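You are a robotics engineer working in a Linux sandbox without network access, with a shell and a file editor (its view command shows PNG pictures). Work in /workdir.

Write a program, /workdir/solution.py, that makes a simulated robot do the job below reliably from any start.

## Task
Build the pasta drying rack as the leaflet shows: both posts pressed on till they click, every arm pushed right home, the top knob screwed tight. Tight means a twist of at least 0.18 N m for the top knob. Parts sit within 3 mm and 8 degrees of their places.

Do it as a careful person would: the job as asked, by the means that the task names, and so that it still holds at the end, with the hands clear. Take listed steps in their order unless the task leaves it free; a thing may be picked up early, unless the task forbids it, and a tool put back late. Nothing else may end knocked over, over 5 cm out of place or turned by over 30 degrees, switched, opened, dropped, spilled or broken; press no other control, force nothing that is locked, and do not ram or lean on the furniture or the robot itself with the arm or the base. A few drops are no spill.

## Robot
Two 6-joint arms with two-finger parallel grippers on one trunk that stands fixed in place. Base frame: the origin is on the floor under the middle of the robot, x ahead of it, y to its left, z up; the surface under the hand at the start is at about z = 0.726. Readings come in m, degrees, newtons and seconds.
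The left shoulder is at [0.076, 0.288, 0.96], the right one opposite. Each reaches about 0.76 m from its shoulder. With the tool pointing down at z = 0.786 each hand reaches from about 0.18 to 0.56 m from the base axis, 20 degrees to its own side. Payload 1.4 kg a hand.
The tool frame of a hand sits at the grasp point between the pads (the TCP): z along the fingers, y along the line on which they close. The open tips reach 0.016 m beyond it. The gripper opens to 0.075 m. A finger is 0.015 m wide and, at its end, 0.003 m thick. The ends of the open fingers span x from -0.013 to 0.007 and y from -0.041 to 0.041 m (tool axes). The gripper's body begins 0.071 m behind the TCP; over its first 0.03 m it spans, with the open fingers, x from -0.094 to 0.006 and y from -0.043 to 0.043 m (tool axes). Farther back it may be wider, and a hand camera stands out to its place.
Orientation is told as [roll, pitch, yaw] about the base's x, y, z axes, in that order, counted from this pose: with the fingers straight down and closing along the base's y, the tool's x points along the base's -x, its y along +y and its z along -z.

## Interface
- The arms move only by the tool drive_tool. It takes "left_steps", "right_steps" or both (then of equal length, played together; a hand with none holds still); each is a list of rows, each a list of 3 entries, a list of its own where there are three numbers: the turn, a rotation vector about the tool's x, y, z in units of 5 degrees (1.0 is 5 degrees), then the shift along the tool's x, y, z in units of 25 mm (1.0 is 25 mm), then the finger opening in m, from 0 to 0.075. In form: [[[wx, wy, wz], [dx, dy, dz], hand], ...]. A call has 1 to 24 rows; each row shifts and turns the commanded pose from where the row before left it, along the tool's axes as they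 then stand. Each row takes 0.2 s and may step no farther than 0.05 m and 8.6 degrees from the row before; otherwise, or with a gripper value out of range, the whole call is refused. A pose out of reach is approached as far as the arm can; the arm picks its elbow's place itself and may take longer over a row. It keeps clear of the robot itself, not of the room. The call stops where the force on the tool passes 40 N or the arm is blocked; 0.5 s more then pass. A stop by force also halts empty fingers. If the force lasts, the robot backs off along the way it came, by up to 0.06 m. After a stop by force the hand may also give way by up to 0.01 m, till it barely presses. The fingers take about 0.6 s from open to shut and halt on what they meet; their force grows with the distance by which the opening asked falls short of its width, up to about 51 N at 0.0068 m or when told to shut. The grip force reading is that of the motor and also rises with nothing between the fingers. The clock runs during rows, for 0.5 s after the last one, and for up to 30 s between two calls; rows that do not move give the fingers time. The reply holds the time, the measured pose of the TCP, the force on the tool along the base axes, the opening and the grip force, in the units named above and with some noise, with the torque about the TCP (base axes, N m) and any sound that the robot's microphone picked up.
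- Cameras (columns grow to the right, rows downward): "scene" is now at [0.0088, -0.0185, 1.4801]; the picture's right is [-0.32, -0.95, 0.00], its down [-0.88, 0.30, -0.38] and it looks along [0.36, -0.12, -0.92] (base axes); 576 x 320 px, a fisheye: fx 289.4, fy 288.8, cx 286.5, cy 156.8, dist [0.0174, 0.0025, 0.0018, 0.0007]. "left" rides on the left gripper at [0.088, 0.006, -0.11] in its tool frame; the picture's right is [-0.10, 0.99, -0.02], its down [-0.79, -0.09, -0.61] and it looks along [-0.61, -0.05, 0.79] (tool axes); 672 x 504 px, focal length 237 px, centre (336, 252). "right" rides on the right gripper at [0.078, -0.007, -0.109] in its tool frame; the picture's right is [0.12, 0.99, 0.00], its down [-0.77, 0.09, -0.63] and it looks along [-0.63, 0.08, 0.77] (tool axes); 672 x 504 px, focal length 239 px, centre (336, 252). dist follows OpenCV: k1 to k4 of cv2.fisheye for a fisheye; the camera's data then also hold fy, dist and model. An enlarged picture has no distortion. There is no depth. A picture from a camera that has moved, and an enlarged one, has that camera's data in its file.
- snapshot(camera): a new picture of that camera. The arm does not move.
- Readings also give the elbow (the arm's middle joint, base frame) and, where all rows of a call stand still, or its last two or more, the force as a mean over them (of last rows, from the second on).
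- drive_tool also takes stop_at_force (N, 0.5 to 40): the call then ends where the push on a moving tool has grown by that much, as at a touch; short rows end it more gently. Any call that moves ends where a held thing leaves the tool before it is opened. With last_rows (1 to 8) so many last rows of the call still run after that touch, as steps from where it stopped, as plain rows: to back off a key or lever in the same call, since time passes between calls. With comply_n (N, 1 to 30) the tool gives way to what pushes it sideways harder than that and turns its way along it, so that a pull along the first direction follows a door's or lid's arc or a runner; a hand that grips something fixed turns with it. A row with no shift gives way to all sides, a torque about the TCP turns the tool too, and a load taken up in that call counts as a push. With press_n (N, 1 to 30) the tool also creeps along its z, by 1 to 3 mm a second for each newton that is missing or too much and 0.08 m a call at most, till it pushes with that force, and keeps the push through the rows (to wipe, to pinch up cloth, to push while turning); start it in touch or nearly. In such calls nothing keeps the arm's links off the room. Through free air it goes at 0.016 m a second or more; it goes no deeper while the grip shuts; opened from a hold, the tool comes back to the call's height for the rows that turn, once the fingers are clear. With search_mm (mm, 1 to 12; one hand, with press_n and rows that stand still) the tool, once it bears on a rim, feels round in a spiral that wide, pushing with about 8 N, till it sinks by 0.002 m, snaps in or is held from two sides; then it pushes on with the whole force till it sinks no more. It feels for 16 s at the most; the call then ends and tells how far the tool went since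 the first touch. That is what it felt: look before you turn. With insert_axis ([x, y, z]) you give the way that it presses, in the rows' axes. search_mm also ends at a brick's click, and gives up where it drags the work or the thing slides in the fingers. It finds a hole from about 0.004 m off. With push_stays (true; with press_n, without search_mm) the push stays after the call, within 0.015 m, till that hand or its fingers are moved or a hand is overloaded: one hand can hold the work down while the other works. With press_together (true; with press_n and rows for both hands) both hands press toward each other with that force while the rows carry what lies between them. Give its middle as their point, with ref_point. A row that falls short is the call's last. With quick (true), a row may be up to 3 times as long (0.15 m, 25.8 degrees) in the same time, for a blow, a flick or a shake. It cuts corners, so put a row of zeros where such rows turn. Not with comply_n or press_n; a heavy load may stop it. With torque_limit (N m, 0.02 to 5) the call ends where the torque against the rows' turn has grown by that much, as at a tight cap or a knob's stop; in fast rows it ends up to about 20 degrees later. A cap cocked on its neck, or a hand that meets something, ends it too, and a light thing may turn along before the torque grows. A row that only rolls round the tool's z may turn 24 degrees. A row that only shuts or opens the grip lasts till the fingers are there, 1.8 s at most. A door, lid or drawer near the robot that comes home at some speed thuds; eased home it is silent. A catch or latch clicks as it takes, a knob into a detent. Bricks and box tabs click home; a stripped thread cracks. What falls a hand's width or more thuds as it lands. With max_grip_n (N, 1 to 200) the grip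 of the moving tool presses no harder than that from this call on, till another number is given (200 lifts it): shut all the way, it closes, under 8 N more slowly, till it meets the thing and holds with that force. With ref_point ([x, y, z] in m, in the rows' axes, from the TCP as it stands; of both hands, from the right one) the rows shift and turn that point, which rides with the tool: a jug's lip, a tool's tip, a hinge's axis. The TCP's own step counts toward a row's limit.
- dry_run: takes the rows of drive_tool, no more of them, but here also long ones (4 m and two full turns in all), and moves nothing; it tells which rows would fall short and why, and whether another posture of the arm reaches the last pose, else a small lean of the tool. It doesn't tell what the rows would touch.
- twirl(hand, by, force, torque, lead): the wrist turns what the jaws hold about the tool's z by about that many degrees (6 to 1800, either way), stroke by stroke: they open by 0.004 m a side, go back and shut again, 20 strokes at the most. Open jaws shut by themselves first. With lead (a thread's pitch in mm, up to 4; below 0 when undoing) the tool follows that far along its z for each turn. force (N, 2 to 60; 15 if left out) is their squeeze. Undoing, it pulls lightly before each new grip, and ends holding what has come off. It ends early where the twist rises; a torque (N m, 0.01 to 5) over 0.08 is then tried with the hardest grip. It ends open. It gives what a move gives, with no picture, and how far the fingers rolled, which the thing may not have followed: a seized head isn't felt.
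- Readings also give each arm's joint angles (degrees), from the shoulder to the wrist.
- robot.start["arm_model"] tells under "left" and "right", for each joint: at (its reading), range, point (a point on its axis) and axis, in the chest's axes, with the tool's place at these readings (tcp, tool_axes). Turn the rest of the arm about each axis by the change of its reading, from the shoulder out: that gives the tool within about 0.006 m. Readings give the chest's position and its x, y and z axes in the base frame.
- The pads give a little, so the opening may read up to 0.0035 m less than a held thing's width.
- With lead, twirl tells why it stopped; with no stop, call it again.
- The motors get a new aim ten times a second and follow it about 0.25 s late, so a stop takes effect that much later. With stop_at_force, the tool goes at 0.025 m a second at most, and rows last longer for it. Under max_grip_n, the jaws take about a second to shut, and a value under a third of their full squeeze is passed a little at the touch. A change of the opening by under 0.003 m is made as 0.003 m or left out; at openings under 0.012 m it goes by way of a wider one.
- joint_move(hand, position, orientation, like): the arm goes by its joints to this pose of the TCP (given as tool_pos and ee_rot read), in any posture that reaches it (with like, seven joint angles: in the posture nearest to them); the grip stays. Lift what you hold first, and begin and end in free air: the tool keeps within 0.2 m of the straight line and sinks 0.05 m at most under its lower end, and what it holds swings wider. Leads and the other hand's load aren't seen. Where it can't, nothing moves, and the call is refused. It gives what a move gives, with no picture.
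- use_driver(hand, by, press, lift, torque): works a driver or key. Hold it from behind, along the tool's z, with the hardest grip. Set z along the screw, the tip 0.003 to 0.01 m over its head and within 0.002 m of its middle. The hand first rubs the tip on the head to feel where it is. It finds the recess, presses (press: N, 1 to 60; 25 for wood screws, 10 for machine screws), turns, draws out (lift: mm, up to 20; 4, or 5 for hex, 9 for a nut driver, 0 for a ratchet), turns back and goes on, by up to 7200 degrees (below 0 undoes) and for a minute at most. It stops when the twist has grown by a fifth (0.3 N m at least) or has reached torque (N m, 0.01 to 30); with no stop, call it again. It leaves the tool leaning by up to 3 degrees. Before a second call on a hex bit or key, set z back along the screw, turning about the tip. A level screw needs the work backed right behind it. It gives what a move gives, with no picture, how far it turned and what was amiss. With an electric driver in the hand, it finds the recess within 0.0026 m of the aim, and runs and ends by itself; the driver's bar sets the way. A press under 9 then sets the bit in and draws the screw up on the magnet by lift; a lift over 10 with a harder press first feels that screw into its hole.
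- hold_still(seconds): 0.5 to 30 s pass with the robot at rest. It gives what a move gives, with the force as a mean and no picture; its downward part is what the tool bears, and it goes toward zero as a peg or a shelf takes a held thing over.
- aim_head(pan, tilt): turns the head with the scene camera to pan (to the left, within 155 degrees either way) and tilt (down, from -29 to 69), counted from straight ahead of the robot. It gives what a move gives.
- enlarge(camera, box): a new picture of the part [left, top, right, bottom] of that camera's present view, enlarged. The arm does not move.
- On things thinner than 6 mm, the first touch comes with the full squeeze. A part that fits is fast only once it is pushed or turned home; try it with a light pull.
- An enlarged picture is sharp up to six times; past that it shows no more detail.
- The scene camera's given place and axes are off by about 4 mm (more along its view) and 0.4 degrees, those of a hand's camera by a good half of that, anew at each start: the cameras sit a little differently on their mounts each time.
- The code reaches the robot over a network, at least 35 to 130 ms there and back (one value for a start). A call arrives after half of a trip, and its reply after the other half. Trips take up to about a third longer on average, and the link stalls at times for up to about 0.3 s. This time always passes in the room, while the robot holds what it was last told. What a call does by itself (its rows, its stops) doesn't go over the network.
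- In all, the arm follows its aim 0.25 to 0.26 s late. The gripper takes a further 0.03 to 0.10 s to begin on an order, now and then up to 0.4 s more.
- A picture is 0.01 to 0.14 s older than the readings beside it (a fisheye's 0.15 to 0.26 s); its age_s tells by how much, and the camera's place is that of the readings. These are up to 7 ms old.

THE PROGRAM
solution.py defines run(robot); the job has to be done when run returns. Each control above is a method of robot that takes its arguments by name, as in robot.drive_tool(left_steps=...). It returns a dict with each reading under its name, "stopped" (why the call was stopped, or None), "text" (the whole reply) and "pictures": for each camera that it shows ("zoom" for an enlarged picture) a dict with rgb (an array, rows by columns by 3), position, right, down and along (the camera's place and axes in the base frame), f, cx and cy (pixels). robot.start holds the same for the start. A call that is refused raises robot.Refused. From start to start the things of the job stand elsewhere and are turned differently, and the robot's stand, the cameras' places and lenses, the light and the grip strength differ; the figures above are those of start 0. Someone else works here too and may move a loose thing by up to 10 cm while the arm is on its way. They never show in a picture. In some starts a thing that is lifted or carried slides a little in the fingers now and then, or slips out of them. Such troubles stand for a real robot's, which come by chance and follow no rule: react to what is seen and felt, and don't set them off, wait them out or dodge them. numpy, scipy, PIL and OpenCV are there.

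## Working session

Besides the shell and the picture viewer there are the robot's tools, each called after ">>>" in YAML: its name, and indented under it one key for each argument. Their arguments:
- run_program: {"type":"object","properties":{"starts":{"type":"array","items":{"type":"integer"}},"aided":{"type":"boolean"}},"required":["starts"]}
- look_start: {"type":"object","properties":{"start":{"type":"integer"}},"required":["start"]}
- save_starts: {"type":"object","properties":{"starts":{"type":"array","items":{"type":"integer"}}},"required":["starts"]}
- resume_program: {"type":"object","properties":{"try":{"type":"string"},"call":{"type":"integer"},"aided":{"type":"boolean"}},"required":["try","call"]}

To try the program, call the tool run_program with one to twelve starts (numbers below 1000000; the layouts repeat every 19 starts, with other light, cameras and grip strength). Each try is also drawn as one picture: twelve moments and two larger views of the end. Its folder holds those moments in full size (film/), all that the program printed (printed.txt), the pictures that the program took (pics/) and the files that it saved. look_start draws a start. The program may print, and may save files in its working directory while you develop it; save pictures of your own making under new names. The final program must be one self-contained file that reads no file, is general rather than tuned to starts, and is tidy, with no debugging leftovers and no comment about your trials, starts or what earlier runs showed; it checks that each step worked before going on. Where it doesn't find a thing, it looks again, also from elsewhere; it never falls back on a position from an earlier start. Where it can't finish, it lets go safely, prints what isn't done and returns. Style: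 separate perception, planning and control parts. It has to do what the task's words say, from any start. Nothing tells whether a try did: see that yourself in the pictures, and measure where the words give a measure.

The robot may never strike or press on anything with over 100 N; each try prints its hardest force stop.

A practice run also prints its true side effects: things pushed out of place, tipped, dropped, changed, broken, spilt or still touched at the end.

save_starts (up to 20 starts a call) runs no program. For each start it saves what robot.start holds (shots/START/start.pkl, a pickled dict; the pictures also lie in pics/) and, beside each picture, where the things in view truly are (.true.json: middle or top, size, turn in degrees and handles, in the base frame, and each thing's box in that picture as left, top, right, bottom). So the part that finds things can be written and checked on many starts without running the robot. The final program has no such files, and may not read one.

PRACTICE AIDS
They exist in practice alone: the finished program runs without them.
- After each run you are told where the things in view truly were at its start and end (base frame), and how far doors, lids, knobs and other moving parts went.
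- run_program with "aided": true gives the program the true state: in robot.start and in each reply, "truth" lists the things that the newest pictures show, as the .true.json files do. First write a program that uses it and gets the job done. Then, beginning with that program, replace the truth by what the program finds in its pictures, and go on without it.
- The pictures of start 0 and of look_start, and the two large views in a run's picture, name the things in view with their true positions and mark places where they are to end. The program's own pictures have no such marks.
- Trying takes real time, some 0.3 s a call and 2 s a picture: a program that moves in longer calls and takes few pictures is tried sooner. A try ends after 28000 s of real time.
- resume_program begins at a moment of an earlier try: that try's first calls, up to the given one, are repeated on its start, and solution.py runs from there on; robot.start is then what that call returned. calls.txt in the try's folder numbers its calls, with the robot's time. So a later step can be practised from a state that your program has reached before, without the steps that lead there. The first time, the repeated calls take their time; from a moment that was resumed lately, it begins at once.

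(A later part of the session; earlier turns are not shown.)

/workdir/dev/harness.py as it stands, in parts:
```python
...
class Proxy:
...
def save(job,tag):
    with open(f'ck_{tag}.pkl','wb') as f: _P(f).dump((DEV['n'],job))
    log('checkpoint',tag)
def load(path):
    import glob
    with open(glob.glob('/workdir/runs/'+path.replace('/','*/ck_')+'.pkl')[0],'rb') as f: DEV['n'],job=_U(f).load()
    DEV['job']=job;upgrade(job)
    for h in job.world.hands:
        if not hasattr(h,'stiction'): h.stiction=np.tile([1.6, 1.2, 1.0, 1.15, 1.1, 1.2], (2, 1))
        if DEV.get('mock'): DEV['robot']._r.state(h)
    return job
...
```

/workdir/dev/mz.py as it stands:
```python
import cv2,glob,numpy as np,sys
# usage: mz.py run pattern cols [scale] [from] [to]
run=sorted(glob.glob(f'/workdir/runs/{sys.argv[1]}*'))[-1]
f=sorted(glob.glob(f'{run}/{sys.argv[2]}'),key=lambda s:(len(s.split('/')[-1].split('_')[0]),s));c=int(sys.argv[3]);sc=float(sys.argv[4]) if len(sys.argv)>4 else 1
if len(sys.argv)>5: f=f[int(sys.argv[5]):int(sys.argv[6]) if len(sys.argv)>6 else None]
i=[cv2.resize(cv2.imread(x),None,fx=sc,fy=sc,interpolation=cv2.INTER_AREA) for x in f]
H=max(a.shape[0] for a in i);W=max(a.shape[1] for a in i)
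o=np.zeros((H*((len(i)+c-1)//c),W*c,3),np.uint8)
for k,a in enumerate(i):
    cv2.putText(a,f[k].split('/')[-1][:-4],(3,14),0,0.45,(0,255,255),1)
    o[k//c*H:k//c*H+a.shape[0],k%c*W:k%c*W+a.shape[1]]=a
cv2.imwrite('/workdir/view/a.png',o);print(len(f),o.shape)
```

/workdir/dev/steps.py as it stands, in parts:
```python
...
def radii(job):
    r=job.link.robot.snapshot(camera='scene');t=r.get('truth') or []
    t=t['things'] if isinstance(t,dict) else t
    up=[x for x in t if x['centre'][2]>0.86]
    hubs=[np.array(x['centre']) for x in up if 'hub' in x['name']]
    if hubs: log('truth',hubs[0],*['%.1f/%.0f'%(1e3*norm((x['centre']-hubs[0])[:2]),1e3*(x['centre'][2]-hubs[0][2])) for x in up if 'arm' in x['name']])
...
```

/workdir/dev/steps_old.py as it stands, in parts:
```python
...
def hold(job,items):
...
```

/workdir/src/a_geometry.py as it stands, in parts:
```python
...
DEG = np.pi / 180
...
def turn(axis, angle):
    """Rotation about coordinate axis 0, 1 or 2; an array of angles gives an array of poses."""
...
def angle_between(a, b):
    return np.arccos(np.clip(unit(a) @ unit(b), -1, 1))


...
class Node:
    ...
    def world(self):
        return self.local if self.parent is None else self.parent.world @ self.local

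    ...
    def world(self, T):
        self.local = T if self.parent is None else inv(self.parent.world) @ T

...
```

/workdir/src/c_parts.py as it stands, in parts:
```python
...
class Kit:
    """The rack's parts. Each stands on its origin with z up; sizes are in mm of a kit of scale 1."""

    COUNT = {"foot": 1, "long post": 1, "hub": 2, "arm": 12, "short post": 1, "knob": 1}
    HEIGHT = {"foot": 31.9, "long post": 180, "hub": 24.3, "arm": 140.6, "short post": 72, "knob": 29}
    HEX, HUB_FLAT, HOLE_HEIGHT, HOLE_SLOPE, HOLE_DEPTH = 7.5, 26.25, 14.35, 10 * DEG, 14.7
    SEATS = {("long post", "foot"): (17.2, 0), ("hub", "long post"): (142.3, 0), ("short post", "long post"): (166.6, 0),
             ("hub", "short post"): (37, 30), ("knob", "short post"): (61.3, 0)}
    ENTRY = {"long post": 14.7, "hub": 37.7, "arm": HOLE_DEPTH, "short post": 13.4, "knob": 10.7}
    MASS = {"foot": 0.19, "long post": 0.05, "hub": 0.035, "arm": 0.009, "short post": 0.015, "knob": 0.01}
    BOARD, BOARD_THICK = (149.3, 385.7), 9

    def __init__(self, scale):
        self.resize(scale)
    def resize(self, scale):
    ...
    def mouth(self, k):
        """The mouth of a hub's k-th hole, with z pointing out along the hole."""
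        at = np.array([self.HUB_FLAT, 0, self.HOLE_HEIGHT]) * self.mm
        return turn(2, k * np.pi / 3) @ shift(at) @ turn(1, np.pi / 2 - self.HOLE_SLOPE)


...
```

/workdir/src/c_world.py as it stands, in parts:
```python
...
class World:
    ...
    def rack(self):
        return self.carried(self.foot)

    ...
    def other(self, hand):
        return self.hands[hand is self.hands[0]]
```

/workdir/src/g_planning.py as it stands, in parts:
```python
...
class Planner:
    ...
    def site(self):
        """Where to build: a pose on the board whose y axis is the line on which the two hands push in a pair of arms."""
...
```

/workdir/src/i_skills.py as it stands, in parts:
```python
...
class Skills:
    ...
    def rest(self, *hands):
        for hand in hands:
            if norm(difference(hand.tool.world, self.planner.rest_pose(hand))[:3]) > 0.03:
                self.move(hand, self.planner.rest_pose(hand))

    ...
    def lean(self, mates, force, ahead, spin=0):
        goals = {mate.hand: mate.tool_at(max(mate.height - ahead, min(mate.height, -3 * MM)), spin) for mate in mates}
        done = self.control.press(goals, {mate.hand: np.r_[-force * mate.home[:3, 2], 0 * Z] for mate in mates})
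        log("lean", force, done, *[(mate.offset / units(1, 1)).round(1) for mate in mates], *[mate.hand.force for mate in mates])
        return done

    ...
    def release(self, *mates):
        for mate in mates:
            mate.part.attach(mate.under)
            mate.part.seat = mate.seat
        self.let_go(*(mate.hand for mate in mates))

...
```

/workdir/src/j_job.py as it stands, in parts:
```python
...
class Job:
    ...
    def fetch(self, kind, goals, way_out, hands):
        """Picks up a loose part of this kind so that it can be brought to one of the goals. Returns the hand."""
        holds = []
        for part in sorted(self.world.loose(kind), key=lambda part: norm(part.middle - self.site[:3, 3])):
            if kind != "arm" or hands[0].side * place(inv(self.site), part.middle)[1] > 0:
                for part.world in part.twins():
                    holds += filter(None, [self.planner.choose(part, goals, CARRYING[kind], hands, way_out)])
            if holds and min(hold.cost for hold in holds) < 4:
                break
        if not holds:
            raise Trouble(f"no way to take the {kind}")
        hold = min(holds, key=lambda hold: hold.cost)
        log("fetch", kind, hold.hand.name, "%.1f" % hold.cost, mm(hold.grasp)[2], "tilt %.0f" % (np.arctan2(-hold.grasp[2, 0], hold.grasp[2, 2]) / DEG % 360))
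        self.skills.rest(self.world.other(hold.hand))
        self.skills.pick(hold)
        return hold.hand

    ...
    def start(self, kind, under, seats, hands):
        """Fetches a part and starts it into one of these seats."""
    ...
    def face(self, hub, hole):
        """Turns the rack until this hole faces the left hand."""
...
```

```bash
cd /workdir && cat src/d_vision.py src/e_survey.py
```

```text
# ======================================================================================
# Perception: fitting the edges of modelled bodies to pictures
# ======================================================================================


class Picture:
    """An undistorted picture with its camera."""

    def __init__(self, data, camera):
        self.rgb, self.camera = data["rgb"], camera
        self.f, self.centre = data["f"], np.array([data["cx"], data["cy"]]) - 0.5
        self.size = np.array(self.rgb.shape[1::-1])
        self.blockers, self._levels = [], {}

    def project(self, points):
        local = place(inv(self.camera.world), points)
        return self.f * local[..., :2] / np.maximum(local[..., 2:], 1e-4) + self.centre

    def rays(self, pixels):
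        plane = (np.asarray(pixels, float) - self.centre) / self.f
        return unit(np.concatenate([plane, np.ones_like(plane[..., :1])], -1) @ self.camera.world[:3, :3].T)

    def at_height(self, pixels, z):
        eye, rays = self.camera.world[:3, 3], self.rays(pixels)
        return eye + rays * (z - eye[2]) / rays[..., 2:]

    def shows(self, pixels, border=3):
        return ((pixels > border) & (pixels < self.size - border)).all(-1)

    def sample(self, blur, pixels):
        if blur not in self._levels:
            self._levels[blur] = cv2.GaussianBlur(self.rgb.astype(np.float32), (0, 0), blur)
        maps = np.asarray(pixels, np.float32).reshape(len(pixels), -1, 2)
        values = cv2.remap(self._levels[blur], maps, None, cv2.INTER_LINEAR, borderMode=cv2.BORDER_REPLICATE)
        return values.reshape(np.shape(pixels)[:-1] + (3,))


def tone(rgb):
    """Brightness and two colour differences, logarithmic so that shade doesn't matter."""
    return np.log(rgb + 25) @ np.float32([[1 / 3, 1, -0.5], [1 / 3, 0, 1], [1 / 3, -1, -0.5]])


class Trace:
    """The edge samples of one body that one picture should show."""

    def __init__(self, picture, body, blockers, most=260):
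        self.picture, self.body = picture, body
        eye, T = picture.camera.world[:3, 3], body.world
        points, tangents, outward, weight = body.shape.outline(place(inv(T), eye))
        world = place(T, points)
        keep = np.flatnonzero(picture.shows(picture.project(world)))
        for other in [*blockers, *picture.blockers]:
            if len(keep):
                back = inv(other.world)
                margin = other.shape.slack if other is not body else -0.3 * MM
                keep = keep[~other.shape.hides(place(back, eye), place(back, world[keep]), margin)]
        self.seen = len(keep)
        if len(keep) > most:
            keep = keep[np.linspace(0, len(keep) - 1, most).astype(int)]
        self.points, self.weight = points[keep], weight[keep]
        self.pixels = self.project()
        along = unit(picture.project(place(T, self.points + 1e-4 * tangents[keep])) - self.pixels)
        outside = picture.project(place(T, self.points + 1e-4 * outward[keep])) - self.pixels
        self.normal = along[:, ::-1] * (1, -1)
        self.normal[(self.normal * outside).sum(1) < 0] *= -1
        self.rim = np.abs(tangents[keep, 2]) < 0.5
        self.per_mm = picture.f * MM / np.median(norm(world[keep] - eye)) if len(keep) else 1.0

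    def __len__(self):
        return len(self.points)

    def project(self):
        return self.picture.project(place(self.body.world, self.points))

    def strength(self, before, after, inside):
        """How much a step of colour looks like this body's edge, from 0 to 1."""
        step = np.square(after - before).sum(-1)
        value = 0.6 * step / (step + 0.035 ** 2) + 0.4 * step / (step + 0.2 ** 2)
        if self.body.shape.pale:
            value = value * np.clip((inside[..., 1] - 0.02) / 0.15, 0.15, 1)
        return value

    def shift_scores(self, shifts, stride):
        """The summed edge strength under the samples for each shift of them all in the picture."""
        blur = 1.0 if stride < 2 else 2.0 if stride < 4 else 3.5
        some = slice(None, None, 1 + len(self) // 130)
        at, normal = self.pixels[some, None] + shifts, self.normal[some, None] * 1.5 * blur
        before, after = (tone(self.picture.sample(blur, at + k * normal)) for k in (-1, 1))
        return self.weight[some] @ self.strength(before, after, before) * some.step

    def search(self, reach, offset=(0, 0)):
        """Finds the strongest few edges along each sample's normal, within reach pixels."""
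        blur = 1.0 if reach < 9 else 1.5
        steps = np.arange(-int(reach) - 4, int(reach) + 5)
        self.anchor = self.pixels + offset
        line = self.anchor[:, None] + self.normal[:, None] * steps[:, None]
        side = self.normal[:, None, ::-1] * (1, -1) * min(2.0, 0.5 * self.per_mm)
        rgb = sum(self.picture.sample(blur, line + k * side) for k in (-1, 0, 1)) / 3
        colour = tone(rgb)
        slope, wide = norm(colour[:, 4:-2] - colour[:, 2:-4]), norm(colour[:, 8:] - colour[:, :-8]) / 4
        value = self.strength(colour[:, 2:-6], colour[:, 6:-2], colour[:, 1:-7])
        value *= (slope[:, 1:-1] >= slope[:, :-2]) & (slope[:, 1:-1] > slope[:, 2:]) & self.picture.shows(line[:, 4:-4])
        value *= np.clip(2 * (slope[:, 1:-1] / (wide + 1e-6) - 1), 0.1, 1)
        step = rgb[:, 6:-2] - rgb[:, 2:-6]
        bulge = rgb[:, 3:-5] + rgb[:, 4:-4] + rgb[:, 5:-3] - 1.5 * (rgb[:, 6:-2] + rgb[:, 2:-6])
        exact = steps[4:-4] - np.clip(1.5 * (bulge * step).sum(-1) / (np.square(step).sum(-1) + 1e-6), -1.2, 1.2)
        best = np.argsort(-value, 1)[:, :4]
        self.values = np.take_along_axis(value, best, 1)
        self.offsets = np.where(self.values > 0, np.take_along_axis(exact, best, 1), 0)

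    def match(self, tolerance, at=None):
        """For each sample: how far off the likeliest edge lies, in pixels, and how far it is to be trusted."""
        now = ((self.project() - self.anchor) * self.normal).sum(1, keepdims=True)
        trust = self.values / (1 + ((self.offsets - (now if at is None else at)) / tolerance) ** 2) ** 2
        pick = trust.argmax(1)[:, None]
        return np.take_along_axis(self.offsets - now, pick, 1)[:, 0], np.take_along_axis(trust, pick, 1)[:, 0]

    def jacobian(self, free):
        """How the samples move along their normals when the free nodes are nudged."""
        camera, points = self.picture.camera.world, place(self.body.world, self.points)
        local = place(inv(camera), points)
        slope = np.c_[self.normal, -(self.normal * local[:, :2]).sum(1) / local[:, 2]]
        slope = (slope * self.picture.f / local[:, 2:]) @ camera[:3, :3].T
        J = np.zeros((len(self), 6 * len(free)))
        for i, node in enumerate(free):
            sign = (node in self.body.chain()) - (node in self.picture.camera.chain())
            if sign:
                T = node.world
                J[:, 6 * i:6 * i + 6] = sign * np.c_[slope @ T[:3, :3], np.cross(points - T[:3, 3], slope) @ T[:3, :3]]
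        return J


class Fit:
    """Moves the free nodes until the bodies' edges lie on the edges in the pictures.

    free gives each such node the covariance of its present pose.
    """

    def __init__(self, pictures, bodies, free, blockers=()):
        self.pictures, self.bodies = pictures, bodies
        self.blockers = list(dict.fromkeys([*bodies, *blockers]))
        nodes = [n for end in [*bodies, *(p.camera for p in pictures)] for n in end.chain()]
        self.free = [n for n in free if n in nodes]
        self.priors = [n.local for n in self.free]
        self.covariance = block_diag(*(free[n] + 1e-12 * np.eye(6) for n in self.free))
        self.stiffness = self.information = inv(self.covariance)
        self.traces = []

    def _trace(self):
        traces = (Trace(p, b, self.blockers) for p in self.pictures for b in self.bodies)
        self.traces = [t for t in traces if len(t) > 3]

    def _mover(self, trace):
        """The nearest free node that moves this body in its picture."""
        body, camera = trace.body.chain(), trace.picture.camera.chain()
        return next((n for n in body + camera if n in self.free and (n in body) != (n in camera)), None)

    def _capture(self):
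        """Slides each group of bodies over each picture, as far as the priors allow, to where it fits best."""
        groups = {}
        for trace in self.traces:
            groups.setdefault((trace.picture, self._mover(trace)), []).append(trace)
        for traces in groups.values():
            J = np.vstack([t.jacobian(self.free) for t in traces])
            sigma = np.sqrt(np.percentile((J @ self.covariance * J).sum(1), 80)) + 0.5
            stride = float(np.clip(0.9 * traces[0].per_mm, max(1.5, sigma / 8), max(6, sigma / 8)))
            axis = np.arange(-np.ceil(2.5 * sigma / stride), np.ceil(2.5 * sigma / stride) + 1) * stride
            shifts = np.stack(np.meshgrid(axis, axis), -1).reshape(-1, 2)
            shifts = shifts[norm(shifts) <= axis[-1]]
            score = sum(t.shift_scores(shifts, stride) for t in traces) / sum(t.weight.sum() for t in traces)
            best = shifts[np.argmax(score - 0.012 * np.square(norm(shifts) / sigma))]
            for trace in traces:
                trace.search(np.clip(4 * trace.per_mm, 5, 24), best)

    def strain(self):
        return np.concatenate([gap(inv(prior) @ n.local) for prior, n in zip(self.priors, self.free)])

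    def _step(self, tolerance_mm, at=None):
        self.information = self.stiffness.copy()
        pull = -self.stiffness @ self.strain()
        for trace in self.traces:
            tolerance = np.hypot(tolerance_mm * trace.per_mm, 1.2)
            miss, trust = trace.match(tolerance, at)
            J = trace.jacobian(self.free)
            weighted = J.T * (trust * trace.weight / tolerance ** 2)
            self.information += weighted @ J
            pull += weighted @ miss
        for node, step in zip(self.free, np.linalg.solve(self.information, pull).reshape(-1, 6)):
            node.local = node.local @ nudge(step)

    def run(self, capture=True, tolerances=(1.5, 0.7, 0.3)):
        if capture:
            self._trace()
            self._capture()
            for at in (0, None, None):
                self._step(2.5, at)
        for tolerance in tolerances:
            self._trace()
            for trace in self.traces:
                trace.search(np.clip(2.5 * tolerance * trace.per_mm, 3, 20))
            for _ in range(4):
                self._step(tolerance)
        return self

    def undo(self):
        for node, prior in zip(self.free, self.priors):
            node.local = prior

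    def support(self, bodies=None, picture=None, tolerance=0.5, rims=False):
        """The share of the expected edges (or only of those round the axis) that was found, and how many were expected."""
        found = total = 0.0
        for trace in self.traces:
            if (bodies is None or trace.body in bodies) and picture in (None, trace.picture):
                trust = trace.match(tolerance * np.hypot(trace.per_mm, 4.0))[1]
                weight = trace.weight * (trace.rim | (not rims))
                found += np.minimum(trust / 0.5, 1) @ weight
                total += weight.sum()
        return found / max(total, 1), total

    def certainty(self, body, tolerance=0.5):
        """The body's support, but less where only its sides were found and not its ends."""
        ends, count = self.support([body], None, tolerance, True)
        return min(self.support([body], None, tolerance)[0], ends + 0.2 + (count < 6))

    def doubt(self, a, b, point):
        """The largest standard deviation of a point of body a as seen from body b."""
        J = np.zeros((3, 6 * len(self.free)))
        for i, node in enumerate(self.free):
            T, sign = node.world, (node in a.chain()) - (b is not None and node in b.chain())
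            J[:, 6 * i:6 * i + 6] = sign * np.c_[T[:3, :3], np.cross(T[:3, :3].T, point - T[:3, 3]).T]
        return np.sqrt(np.linalg.eigvalsh(J @ np.linalg.solve(self.information, J.T))[-1])


# ======================================================================================
# Perception: finding the parts on the table
# ======================================================================================


class PlanView:
    """Pictures laid onto a level plane, with maps of brightness and colour relative to the table's."""

    STEP = 2 * MM

    def __init__(self, pictures, z):
        x, y = np.meshgrid(np.arange(0.1, 0.95, self.STEP), np.arange(-0.7, 0.7, self.STEP), indexing="ij")
        self.grid, self.eye = np.stack([x, y, np.full_like(x, z)], -1), pictures[0].camera.world[:3, 3]
        colour, total = 0, 1e-9
        for picture in pictures:
            pixels = picture.project(self.grid)
            weight = np.minimum(pixels, picture.size - 1 - pixels).min(-1, keepdims=True).clip(0) ** 2
            colour, total = colour + weight * tone(picture.sample(1.0, pixels)), total + weight
        seen = total[..., 0] > 0.1
        colour = np.float32((colour / total - np.median((colour / total)[seen], 0)) * seen[..., None])
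        self.light, self.warm, self.purple = colour[..., 0], colour[..., 1], -colour[..., 1] / 2 - colour[..., 2]

    def _blur(self, image, metres):
        return cv2.GaussianBlur(image, (0, 0), metres / self.STEP)

    def _peaks(self, score, least, apart):
        size = 2 * int(apart / self.STEP) + 1
        rows, columns = np.nonzero((score >= cv2.dilate(score, np.ones((size, size)))) & (score > least))
        order = np.argsort(-score[rows, columns])
        return list(zip(rows[order], columns[order]))

    def spots(self, image, radius, least):
        """Points where a round patch stands out from its surroundings, the clearest first."""
        score = self._blur(image, 0.5 * radius) - self._blur(image, 1.3 * radius)
        return [self.grid[at] for at in self._peaks(score, least, 1.5 * radius)]

    def holes(self, radius):
        """Points that are darker than a whole ring round them, the clearest first."""
        size = round(radius / self.STEP)
        ring = cv2.circle(np.zeros((2 * size + 1,) * 2, np.uint8), (size, size), size, 1)
        return [self.grid[at] for at in self._peaks(cv2.erode(self.light, ring) - self._blur(self.light, 2.5 * MM), 0.1, radius)]

    def bars(self, image, length, width, least, headings=np.arange(0, 180, 3) * DEG):
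        """Middles and headings of bars that stand out from both their sides, the clearest first."""
        rows, columns = image.shape
        side = int(np.hypot(rows, columns))
        a, b, band = (2 * int(size / self.STEP / 2) + 1 for size in (length, width, 6 * MM))
        best, way = np.zeros_like(image), np.zeros_like(image)
        for angle in headings:
            M = cv2.getRotationMatrix2D((columns / 2, rows / 2), 90 - angle / DEG, 1)
            M[:, 2] += (side - columns) / 2, (side - rows) / 2
            turned = cv2.warpAffine(image, M, (side, side))
            flanks = [np.roll(cv2.blur(turned, (a, band)), k * (b // 2 + band), 0) for k in (-1, 1)]
            score = cv2.blur(turned, (a, b)) - np.maximum(*flanks)
            score = cv2.warpAffine(score, M, (columns, rows), flags=cv2.WARP_INVERSE_MAP | cv2.INTER_LINEAR)
            way[score > best] = angle
            best = np.maximum(best, score)
        return [(self.grid[at], float(way[at])) for at in self._peaks(best, least, 6 * MM)]

    def board(self):
        """The pose of the middle of the board's far edge and the board's width, or None."""
        mask = cv2.morphologyEx(np.uint8(self.purple > 0.13), cv2.MORPH_OPEN, np.ones((3, 3)))
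        mask[self.grid[..., 0] < 0.2] = 0
        count, labels, stats, _ = cv2.connectedComponentsWithStats(mask)
        if count < 2 or stats[1:, 4].max() * self.STEP ** 2 < 0.05:
            return None
        points = self.grid[labels == 1 + stats[1:, 4].argmax()]
        centre, size, angle = cv2.minAreaRect(np.float32(points[:, :2]))
        angle = wrap(angle * DEG + (size[0] > size[1]) * np.pi / 2, np.pi)
        return shift(*centre, points[0, 2]) @ turn(2, angle) @ shift(min(size) / 2 * X), max(size)

    def lifted(self, point, z):
        """The point at height z that looks as if it lay at this point of the plane."""
        return self.eye + (point - self.eye) * (z - self.eye[2]) / (point[2] - self.eye[2])

    def at(self, image, points):
        """The values of a map where these points appear."""
        flat = self.eye + (points - self.eye) * (self.grid[0, 0, 2] - self.eye[2]) / (points - self.eye)[:, 2:]
        cells = np.clip(np.round((flat - self.grid[0, 0])[:, :2] / self.STEP), 0, np.array(image.shape) - 1)
        return image[tuple(cells.astype(int).T)]


def best_fit(pictures, part, guesses, unsure, blockers, capture=True):
    """Fits a part from each guessed pose and leaves it where most edges agree. Returns their share."""
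    results = []
    for guess in guesses:
        part.world = guess
        near = [p for p in pictures if p.shows(p.project(part.corners)).any()]
        fit = Fit(near, [part], {part: unsure(part)}, blockers).run(capture)
        bare = sum(Trace(p, part, [part]).seen for p in near)
        results.append((fit.certainty(part, 0.35) * min(1, 2 * sum(t.seen for t in fit.traces) / (bare + 1)), part.local))
    share, part.local = max(results, key=lambda result: result[0])
    return share


def spun(T, count=4):
    """A six-sided part's pose turned about its own axis to all that look different."""
    return [T @ turn(2, k * np.pi / 3 / count) for k in range(count)]


def loose_spread(part):
    """How far a loose part may lie from a first guess: it may rest on the board's edge or on a rail."""
    tilt = {"foot": 0.3, "arm": 0.5, "long post": 1.0}.get(part.kind, 5.0)
    along = (0, 0, 8 * (part.shape.pale and abs(part.world[2, 2]) < 0.5))
    return part.level_spread(3, 0.25 * tilt, tilt, 8) + spread(along, (0, 0, 10))


class Survey:
    """Finds loose things in pictures: colour suggests places, and a part's edges have to confirm them."""

    ENOUGH, SURE = 0.6, 0.76

    def __init__(self, world, pictures):
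        self.world, self.pictures, self.kit = world, pictures, world.kit
        self.view = PlanView(pictures, world.top + 12 * MM)
        self.pale = cv2.morphologyEx(self.view.warm, cv2.MORPH_TOPHAT, np.ones((31, 31))).clip(0, 0.7)

    def _standing(self, seed, height, yaws, flipped=None):
        """Poses of an upright part that shows the seed at this height of its own."""
        ground = self.world.ground(self.view.lifted(seed, self.world.top + height * MM))
        at = self.view.lifted(seed, ground + height * self.kit.mm)
        over = np.eye(4) if flipped is None else shift(flipped * self.kit.mm * Z) @ turn(0, np.pi)
        return [shift(at[0], at[1], ground) @ turn(2, yaw * DEG) @ over for yaw in yaws]

    def _lying(self, seed, height, middle, headings):
        """Poses of a lying part that shows the seed so far along its axis; across the board's edge it slants."""
        poses = []
        for way in headings:
            back, front = (self.world.ground(seed + k * (20 + middle) * MM * turn(2, way)[:3, 0]) for k in (-1, 1))
            rests = {(self.world.ground(seed), 0), ((back + front) / 2, np.arctan2(front - back, 2 * middle * MM))}
            for ground, slant in rests:
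                at = self.view.lifted(seed, ground + height * self.kit.mm)
                poses.append(shift(at) @ turn(2, way) @ turn(1, np.pi / 2 - slant) @ shift(-middle * self.kit.mm * Z))
        return poses

    def _seeds(self, kind):
        """Places that look like this kind of part, each with poses to try there; usual poses come first."""
        view, mm, all_round = self.view, self.kit.mm, np.arange(0, 360, 24) * DEG
        if kind == "arm":
            return [(at, [T for middle in (70, 52, 88) for T in self._lying(at, self.world.arm_height(at), middle, [way])])
                    for at, way in view.bars(self.pale, 140 * mm, 10 * mm, 0.12)]
        if kind == "long post":
            return [(at, self._lying(at, 13, 78.5, [way, way + np.pi]))
                    for at, way in view.bars(self.pale, 128 * mm, 26 * mm, 0.15, np.arange(0, 180, 6) * DEG)]
        if kind in ("foot", "hub"):
            around = wreath((55 if kind == "foot" else 15) * mm, 0, 0, 12)[:, :3]
            holes = [at for at in view.holes(11 * mm) if np.mean(view.at(view.purple, at + around) < 0.22) > 0.8]
            usual = [(at, self._standing(at, Kit.HEIGHT[kind], (0, 20, 40))) for at in holes]
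            rare = [(at, self._standing(at, 24.3, (0, 20, 40), 24.3)
                     + self._lying(view.lifted(at, at[2] + 26 * mm), 26.25, 14, all_round)) for at in holes]
            return usual + rare * (kind == "hub")
        blobs = view.spots(self.pale, 15 * mm, 0.1)
        if kind == "short post":
            return [(at, self._standing(at, 22, (0, 30)) + self._lying(at, 13, 20, all_round)) for at in blobs]
        return ([(at, self._standing(at, 15, [0])) for at in blobs]
                + [(at, self._standing(at, 15, [0], 29) + self._lying(at, 15, 15, all_round[::2])) for at in blobs])

    def _taken(self, points, others):
        """The share of these points at which a known part accounts for what is seen."""
        far = np.array([self.view.lifted(point, self.world.top - 20 * MM) for point in points])
        covers = [p.shape.hides(place(inv(p.world), self.view.eye), place(inv(p.world), far), 2 * MM) for p in others]
        return np.mean(np.any(covers, 0))

    def _filled(self, part):
        """How well the inside of a part's outline has the colour of its wood."""
        inside = np.r_[part.balls[:, :3], (0.3 * part.middle + 0.7 * part.corners)[::4]]
        wood = self.view.at(self.pale, inside) > 0.15 if part.shape.pale else self.view.at(self.view.purple, inside) < 0.22
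        return min(1.0, wood.mean() / (0.5 if part.kind == "arm" else 0.7 if part.shape.pale else 0.92))

    def find(self, kind, count, unsure=loose_spread):
        """Up to so many parts of a kind that the world doesn't know of yet, the surest first."""
        found, blockers = {}, self.world.bodies()
        for at, guesses in self._seeds(kind):
            sure = [part for part in found if found[part] > self.SURE]
            if len(sure) >= count:
                break
            part = Part(kind, self.kit, guesses[0])
            claim = part.balls[::4, :3] if kind == "arm" else [at]
            if not self.world.plausible(at) or self._taken(claim, self.world.parts + sure) > 0.4:
                continue
            share = best_fit(self.pictures, part, guesses, unsure, blockers)
            if share > 0.7 * self.ENOUGH and kind not in ("arm", "knob"):
                share = best_fit(self.pictures, part, spun(part.world), unsure, blockers)
            share *= self._filled(part)
            rivals = [other for other in found if self._taken(claim, [other]) > 0.4]
            if share > max([self.ENOUGH] + [found[other] for other in rivals]):
                found = {**{other: found[other] for other in found if other not in rivals}, part: share}
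                part.share = share
        return sorted(found, key=found.get, reverse=True)[:count]

    def gauge(self):
        """The kit's scale at which the foot stands on the board, or None if the foot isn't seen."""
        eye = self.view.eye
        sight = lambda part: spread((0, 0, 25), 0, inv(part.world) @ frame(eye - part.middle, X, part.middle))
        for foot in self.find("foot", 1, lambda part: loose_spread(part) + sight(part)):
            return self.kit.mm / MM * (eye[2] - self.world.top) / (eye[2] - foot.world[2, 3])

    def leaflet(self):
        """The pose of the middle of the leaflet's lower edge, or None."""
        view, board = self.view, self.world.board.world
        behind = place(inv(board), view.grid)[..., 0] - Kit.BOARD[0] * self.kit.mm
        edges = cv2.Canny(np.uint8(np.clip(128 + 100 * view.light, 0, 255)), 20, 40) * (behind > 0.012) * (behind < 0.35)
        edges = cv2.dilate(edges, np.ones((3, 1)))
        lines = cv2.HoughLinesP(edges, 1, DEG / 4, 80, minLineLength=80, maxLineGap=3)
        poses, steps, window = [], np.arange(-0.4, 0.4, view.STEP), np.ones(int(Leaflet.WIDTH / view.STEP))
        for u0, v0, u1, v1 in [] if lines is None else lines[:, 0]:
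            a, b = view.grid[v0, u0], view.grid[v1, u1]
            line, way = (a + b) / 2 + np.outer(steps, unit(b - a)), wrap(heading(b - a) - np.pi / 2, np.pi)
            cover = np.convolve(view.at(edges, line) > 0, window / len(window), "same")
            if cover.max() > 0.8 and abs(way - heading(board[:3, 0])) < 45 * DEG:
                poses.append(shift(view.lifted(line[cover > cover.max() - 0.01].mean(0), self.world.table)) @ turn(2, way))
        return min(poses, key=lambda T: (T[:3, 3] - board[:3, 3]) @ board[:3, 0], default=None)
```

```bash
cd /workdir && ls runs/033_start0 | grep -v '^[fk]0' | head -30; ls runs/003_start1/pics | head -20; ls runs/004_start1/pics | tail -12; cat dev/base.py
```

```text
calls.txt
ck_held.pkl
ck_left.pkl
ck_pair.pkl
ck_right.pkl
dev.txt
film
film.png
jl.txt
pics
printed.txt
solution.py
000_left.json
000_left.png
000_right.json
000_right.png
000_scene.json
000_scene.png
002_scene.json
002_scene.png
003_zoom.json
003_zoom.png
004_zoom.json
004_zoom.png
005_zoom.json
005_zoom.png
006_zoom.json
006_zoom.png
007_zoom.json
007_zoom.png
000_scene.json
000_scene.png
064_scene.json
064_scene.png
065_zoom.json
065_zoom.png
066_zoom.json
066_zoom.png
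067_zoom.json
067_zoom.png
068_zoom.json
068_zoom.png
import time, pickle, os
np.set_printoptions(precision=3,suppress=True,linewidth=170)
def TP(p,e=(0,0,0)): return read_pose({'a_ee_rot':e,'a_tool_pos':p},'a')
def rpy_of(T): return Rotation.from_matrix(T[:3,:3]@np.diag([-1.,1,-1])).as_euler('xyz',degrees=True)
def proj(c,P):
    P=np.atleast_2d(P)-c['position'];x,y,z=P@c['right'],P@c['down'],P@c['along']
    if c.get('model')=='fisheye':
        r=np.hypot(x,y);th=np.arctan2(r,z);k=c['dist'];td=th*(1+k[0]*th**2+k[1]*th**4+k[2]*th**6+k[3]*th**8)
        return np.c_[c['cx']+c['f']*td*x/r,c['cy']+c['fy']*td*y/r]
    return np.c_[c['cx']+c['f']*x/z,c['cy']+c['f']*y/z]
def campose(c): return pose(Rotation.from_matrix(np.c_[c['right'],c['down'],c['along']]).as_matrix(),c['position'])
def draw(fit,pic,gamma=0.65,up=1):
    im=(255*(pic.rgb[:,:,::-1]/255.)**gamma).astype(np.uint8).copy()
    if up!=1: im=cv2.resize(im,None,fx=up,fy=up,interpolation=cv2.INTER_CUBIC)
    for t in fit.traces:
        if t.picture is pic:
            tr=t.match(np.hypot(0.5*t.per_mm,2.0))[1] if hasattr(t,'values') else np.ones(len(t))
            for p,w in zip(t.project(),tr):
                cv2.circle(im,tuple(int(round(x*8)) for x in np.clip((p+0.5)*up-0.5,-5000,5000)),7,(0,255,0) if w>0.25 else (0,0,255),-1,cv2.LINE_AA,3)
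    return im
def sheet(ims,cols,name='/workdir/view/a.png',sc=1):
    ims=[cv2.resize(a,None,fx=sc,fy=sc,interpolation=cv2.INTER_AREA) for a in ims]
    H=max(a.shape[0] for a in ims);W=max(a.shape[1] for a in ims)
    o=np.zeros((H*((len(ims)+cols-1)//cols),W*cols,3),np.uint8)
    for k,a in enumerate(ims): o[k//cols*H:k//cols*H+a.shape[0],k%cols*W:k%cols*W+a.shape[1]]=a
    cv2.imwrite(name,o)
def truth(s):
    import json
    th={}
    for c in ['scene','left','right']:
        for t in json.load(open(f'/workdir/shots/{s%19}/pics/000_{c}.true.json'))['things']: th[(t['name'],tuple(t['centre']))]=t
    return list(th.values())
def loadpic(path):
    import json
    c={k:(np.array(v) if isinstance(v,list) else v) for k,v in json.load(open(path+'.json')).items()}
    c['rgb']=cv2.imread(path+'.png')[:,:,::-1].copy();return c
```

```bash
cd /workdir && python dev/mz.py 004_start1 'pics/06[5-8]_zoom.png' 2 0.9; cp view/a.png view/b.png; python -c "
import cv2;print(cv2.imread('view/b.png').shape, cv2.imread('runs/033_start0/film.png').shape)"; ls runs/033_start0/film
```

```text
4 (1036, 1036, 3)
(1036, 1036, 3) (1000, 1280, 3)
00_241s.png
01_282s.png
02_332s.png
03_390s.png
04_397s.png
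05_403s.png
06_409s.png
07_416s.png
08_422s.png
09_429s.png
10_435s.png
11_450s.png
```

View /workdir/view/b.png

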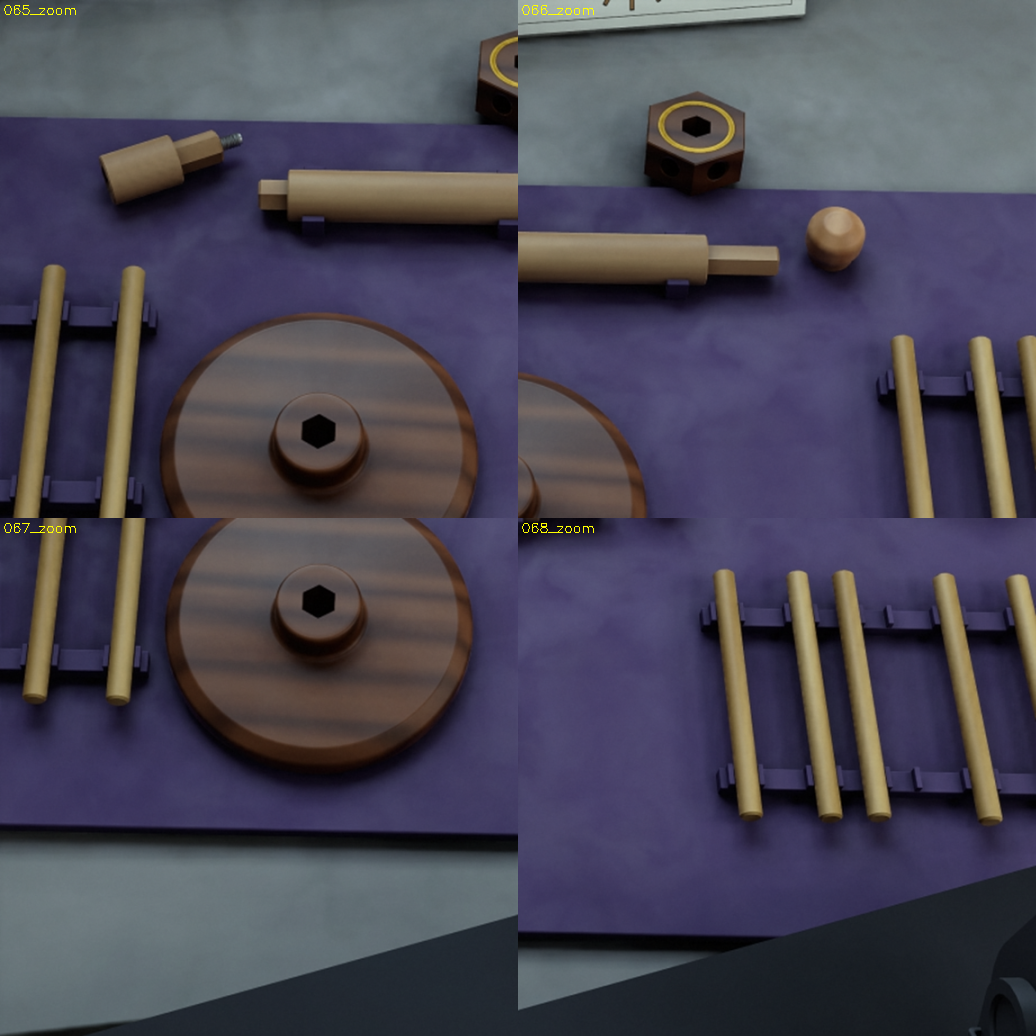

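```bash
cd /workdir && python dev/mz.py 003_start1 'pics/00[3-7]_zoom.png' 3 0.8; cp view/a.png view/b.png
```

```text
5 (922, 1383, 3)
```

View /workdir/view/b.png

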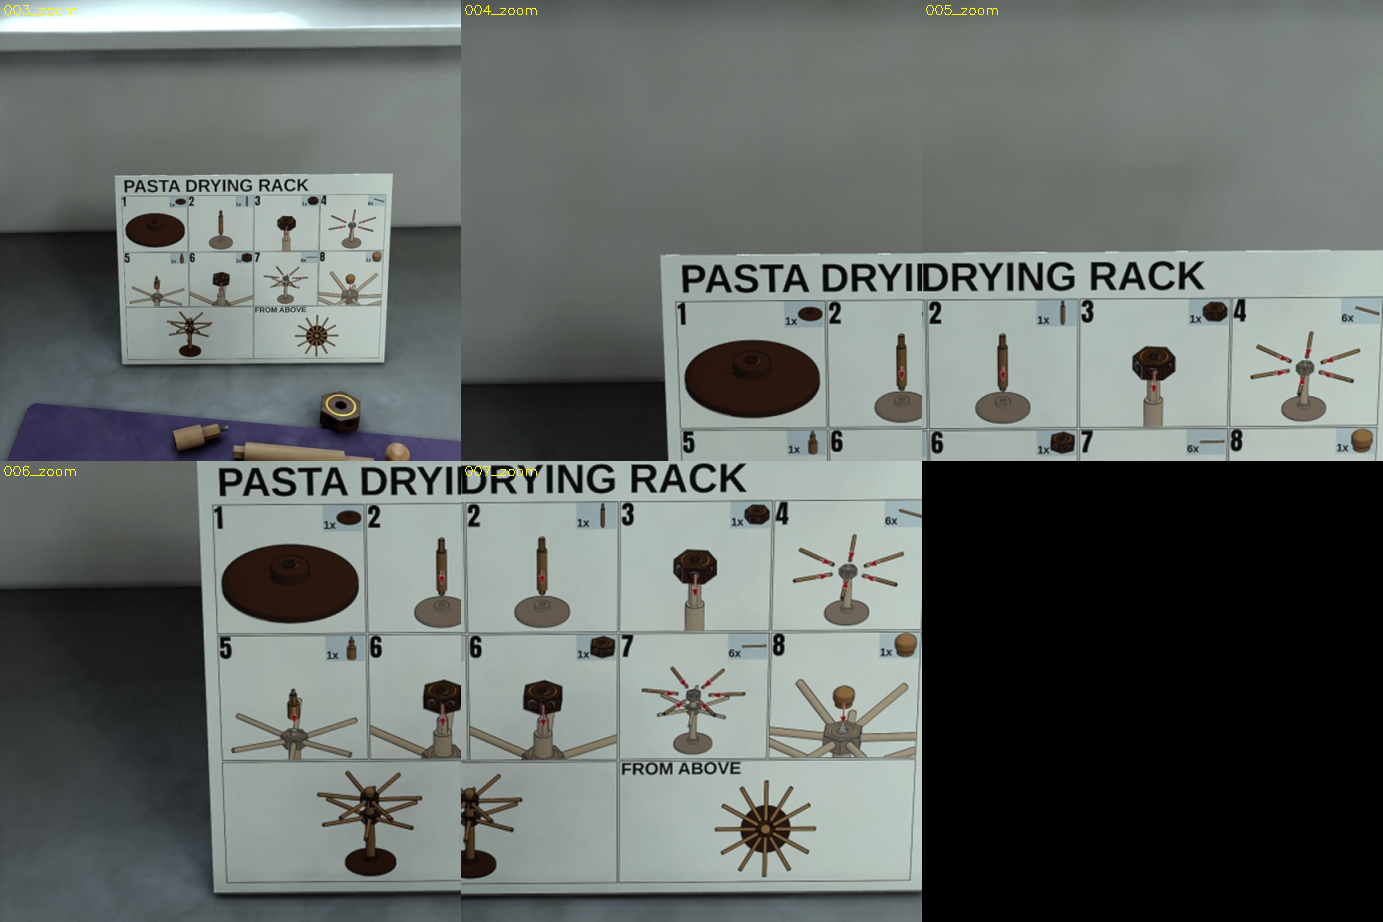

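```bash
cd /workdir && python -c "
import cv2,json,numpy as np
a=cv2.imread('runs/003_start1/pics/006_zoom.png');b=cv2.imread('runs/003_start1/pics/007_zoom.png')
print(a.shape,json.load(open('runs/003_start1/pics/006_zoom.json')))
def crop(im,x,y,w,h,s): return cv2.resize(im[y:y+h,x:x+w],None,fx=s,fy=s,interpolation=cv2.INTER_CUBIC)
o=np.hstack([crop(a,385,375,150,150,5),crop(b,405,75,160,150,5)])
cv2.imwrite('view/b.png',o)
"
```

```text
(576, 576, 3) {'position': [0.0372, -0.0148, 1.5126], 'right': [-0.1749, -0.9846, 0.0], 'down': [-0.6583, 0.117, -0.7436], 'along': [0.7322, -0.1301, -0.6686], 'f': 1898.8, 'cx': 555.5, 'cy': 228.4, 'age_s': 0.192}
```

View /workdir/view/b.png

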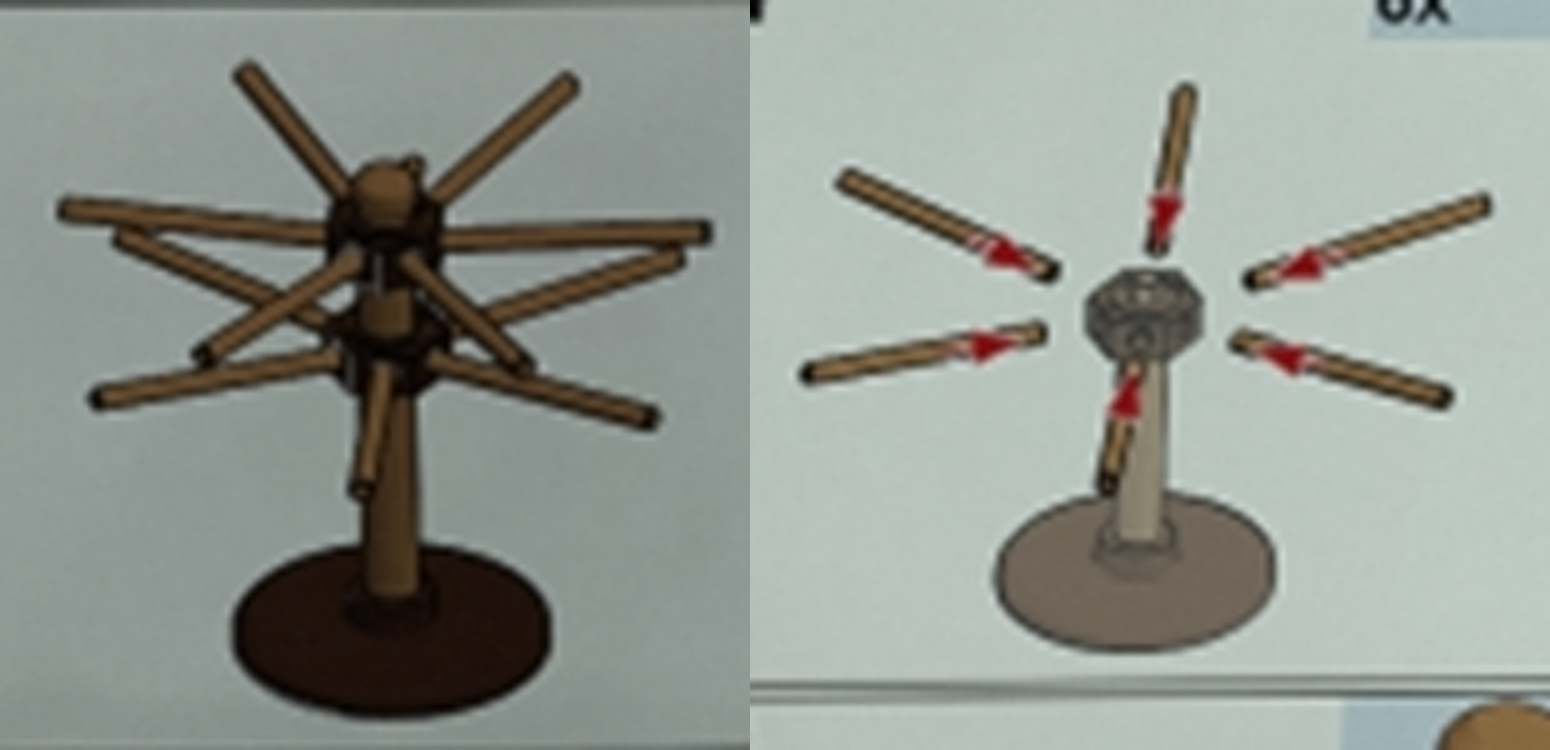

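```bash
cd /workdir && cat dev/ed.py dev/lg dev/mock.py && sed -i 's/7.5, 26.25, 14.35, 10 \* DEG, 14.7/7.5, 26.25, 14.2, 4 * DEG, 15.2/' src/c_parts.py && python - <<'E'
import re
s=open('src/j_job.py').read()
s=s.replace("        self.skills.rest(self.world.other(hold.hand))\n","        self.skills.rest(*(hand for hand in self.world.hands if hand is not hold.hand and not hand.held))\n")
open('src/j_job.py','w').write(s)
E
cat > dev/t.py <<'E'
def run(robot):
    Proxy(robot);job=load('027/hub');w=job.world;c=job.control;s=job.skills
    hub=[p for p in w.parts if p.kind=='hub' and p.parent][0]
    job.site=job.planner.site()
    first = min(range(6), key=lambda k: angle_between((hub.world @ w.kit.mouth(k))[:3, 2], job.site[:3, 1]))
    job.face(hub, first);save(job,'face');m=[]
    for hand,hole in zip(w.hands,(first,(first+3)%6)):
        seats = [w.kit.seats("arm", "hub")[hole] @ turn(2, spin * DEG) for spin in (0, -10, 10)]
        m.append(job.start("arm", hub, seats, [hand]));radii(job)
    save(job,'held')
    for F,a in [(3,0),(6,0),(8,0),(10,0),(10,0),(10,10),(10,-10),(10,10),(10,-10),(10,10),(10,-10),(13,-10),(13,10),(13,-10),(13,10),(13,-10),(16,-10),(16,10),(16,-10),(16,0),(8,0),(0,0)]:
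        s.lean(m,F,0.002,a*DEG);radii(job)
    s.release(*m);job.eyes.rack(w.hands);radii(job);save(job,'pair')
E
dev/mk
```

```text
def edit(path,*pairs):
    s=open(path).read()
    for a,b in zip(pairs[::2],pairs[1::2]):
        assert s.count(a)>=1,('missing',a)
        s=s.replace(a,b)
    open(path,'w').write(s)
def cut(path,a,b,new):
    s=open(path).read();i=s.index(a);j=s.index(b,i+1) if b else len(s)
    open(path,'w').write(s[:i]+new+s[j:])
#!/bin/sh
# dev/lg RUN [extra grep -v pattern]
grep -v " tap ${2:+\\|$2}" /workdir/runs/$1*/dev.txt | sed 's/np.float64//g;s/array//g;s/  */ /g;s/\[ /[/g' | cut -c1-${W:-190}
# smoke test of dev/t.py on a kinematic stand-in with blank pictures
exec(open('/workdir/dev/ld.py').read())
class Mock:
    class Refused(Exception): pass
    def __init__(s): s.start=pickle.load(open('/workdir/shots/0/start.pkl','rb'));s.t=0;s.st={}
    def state(s,h): return s.st.setdefault(h.name,{'T':h.aim if h.aim is not None else h.reading,'q':h.joints,'w':h.width})
    def reply(s,**x):
        r={'stopped':None,'text':'','time_s':s.t,'chest position':[0,0,.96],'chest axes':np.eye(3)}
        for h in DEV['job'].world.hands:
            z=s.state(h);T=h.kinematics.forward(z['q']);n=h.name
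            r.update({n+'_tool_pos':T[:3,3],n+'_ee_rot':rpy_of(T),n+'_force':[0,0,0],n+'_ft_torque':[0,0,0],n+'_width':z['w'],n+'_grip_force':0,n+'_joint angles':np.insert(z['q']/DEG,2,0)})
        return {**r,**x}
    def follow(s,h):
        z=s.state(h);c=h.kinematics.inverse(z['T']);assert not np.isnan(c).any(),'out of reach'
        lead=DEV['job'].control.lead
        z['q']=np.clip(z['q'],c-lead(h,c,1),c-lead(h,c,-1))
    def drive_tool(s,**k):
        for h in DEV['job'].world.hands:
            z=s.state(h)
            for w,d,g in k.get(h.name+'_steps',[]):
                assert norm(w)*5<8.6 and norm(d)*25<50
                z['T']=z['T']@nudge(np.r_[np.array(d)*.025,np.array(w)*5*DEG]);s.follow(h);z['w']=max(g,DEV.get('width',0.01));s.t+=0.2
        s.t+=0.5;return s.reply()
    def joint_move(s,hand,position,orientation,like=None):
        h=DEV['job'].world.hands[hand=='right'];s.state(h)['T']=TP(position,orientation);s.follow(h);return s.reply()
    def enlarge(s,camera,box):
        T=DEV['job'].world.head.world
        return {'pictures':{'zoom':dict(rgb=np.zeros((504,672,3),np.uint8),f=500.,cx=336,cy=252,position=T[:3,3],right=T[:3,0],down=T[:3,1],along=T[:3,2])}}
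    def __getattr__(s,n): return lambda **k:s.reply()
if __name__=='__main__':
    os.makedirs('/tmp/mock',exist_ok=True);os.chdir('/tmp/mock');os.system('rm -f *')
    f='/workdir/'+(sys.argv[1] if len(sys.argv)>1 else 'dev/t.py');exec(compile(open(f).read(),f,'exec'));DEV['mock']=1
    Eyes.ENOUGH=-1;Skills.grips=lambda *a:True;Fit.run=lambda s,*a,**k:s;Controller.STIFFNESS0=Controller.STIFFNESS
    _p=Controller.press;Controller.press=lambda s,g,l:_p(s,g,{h:0*v for h,v in l.items()})
    run(Mock())
```

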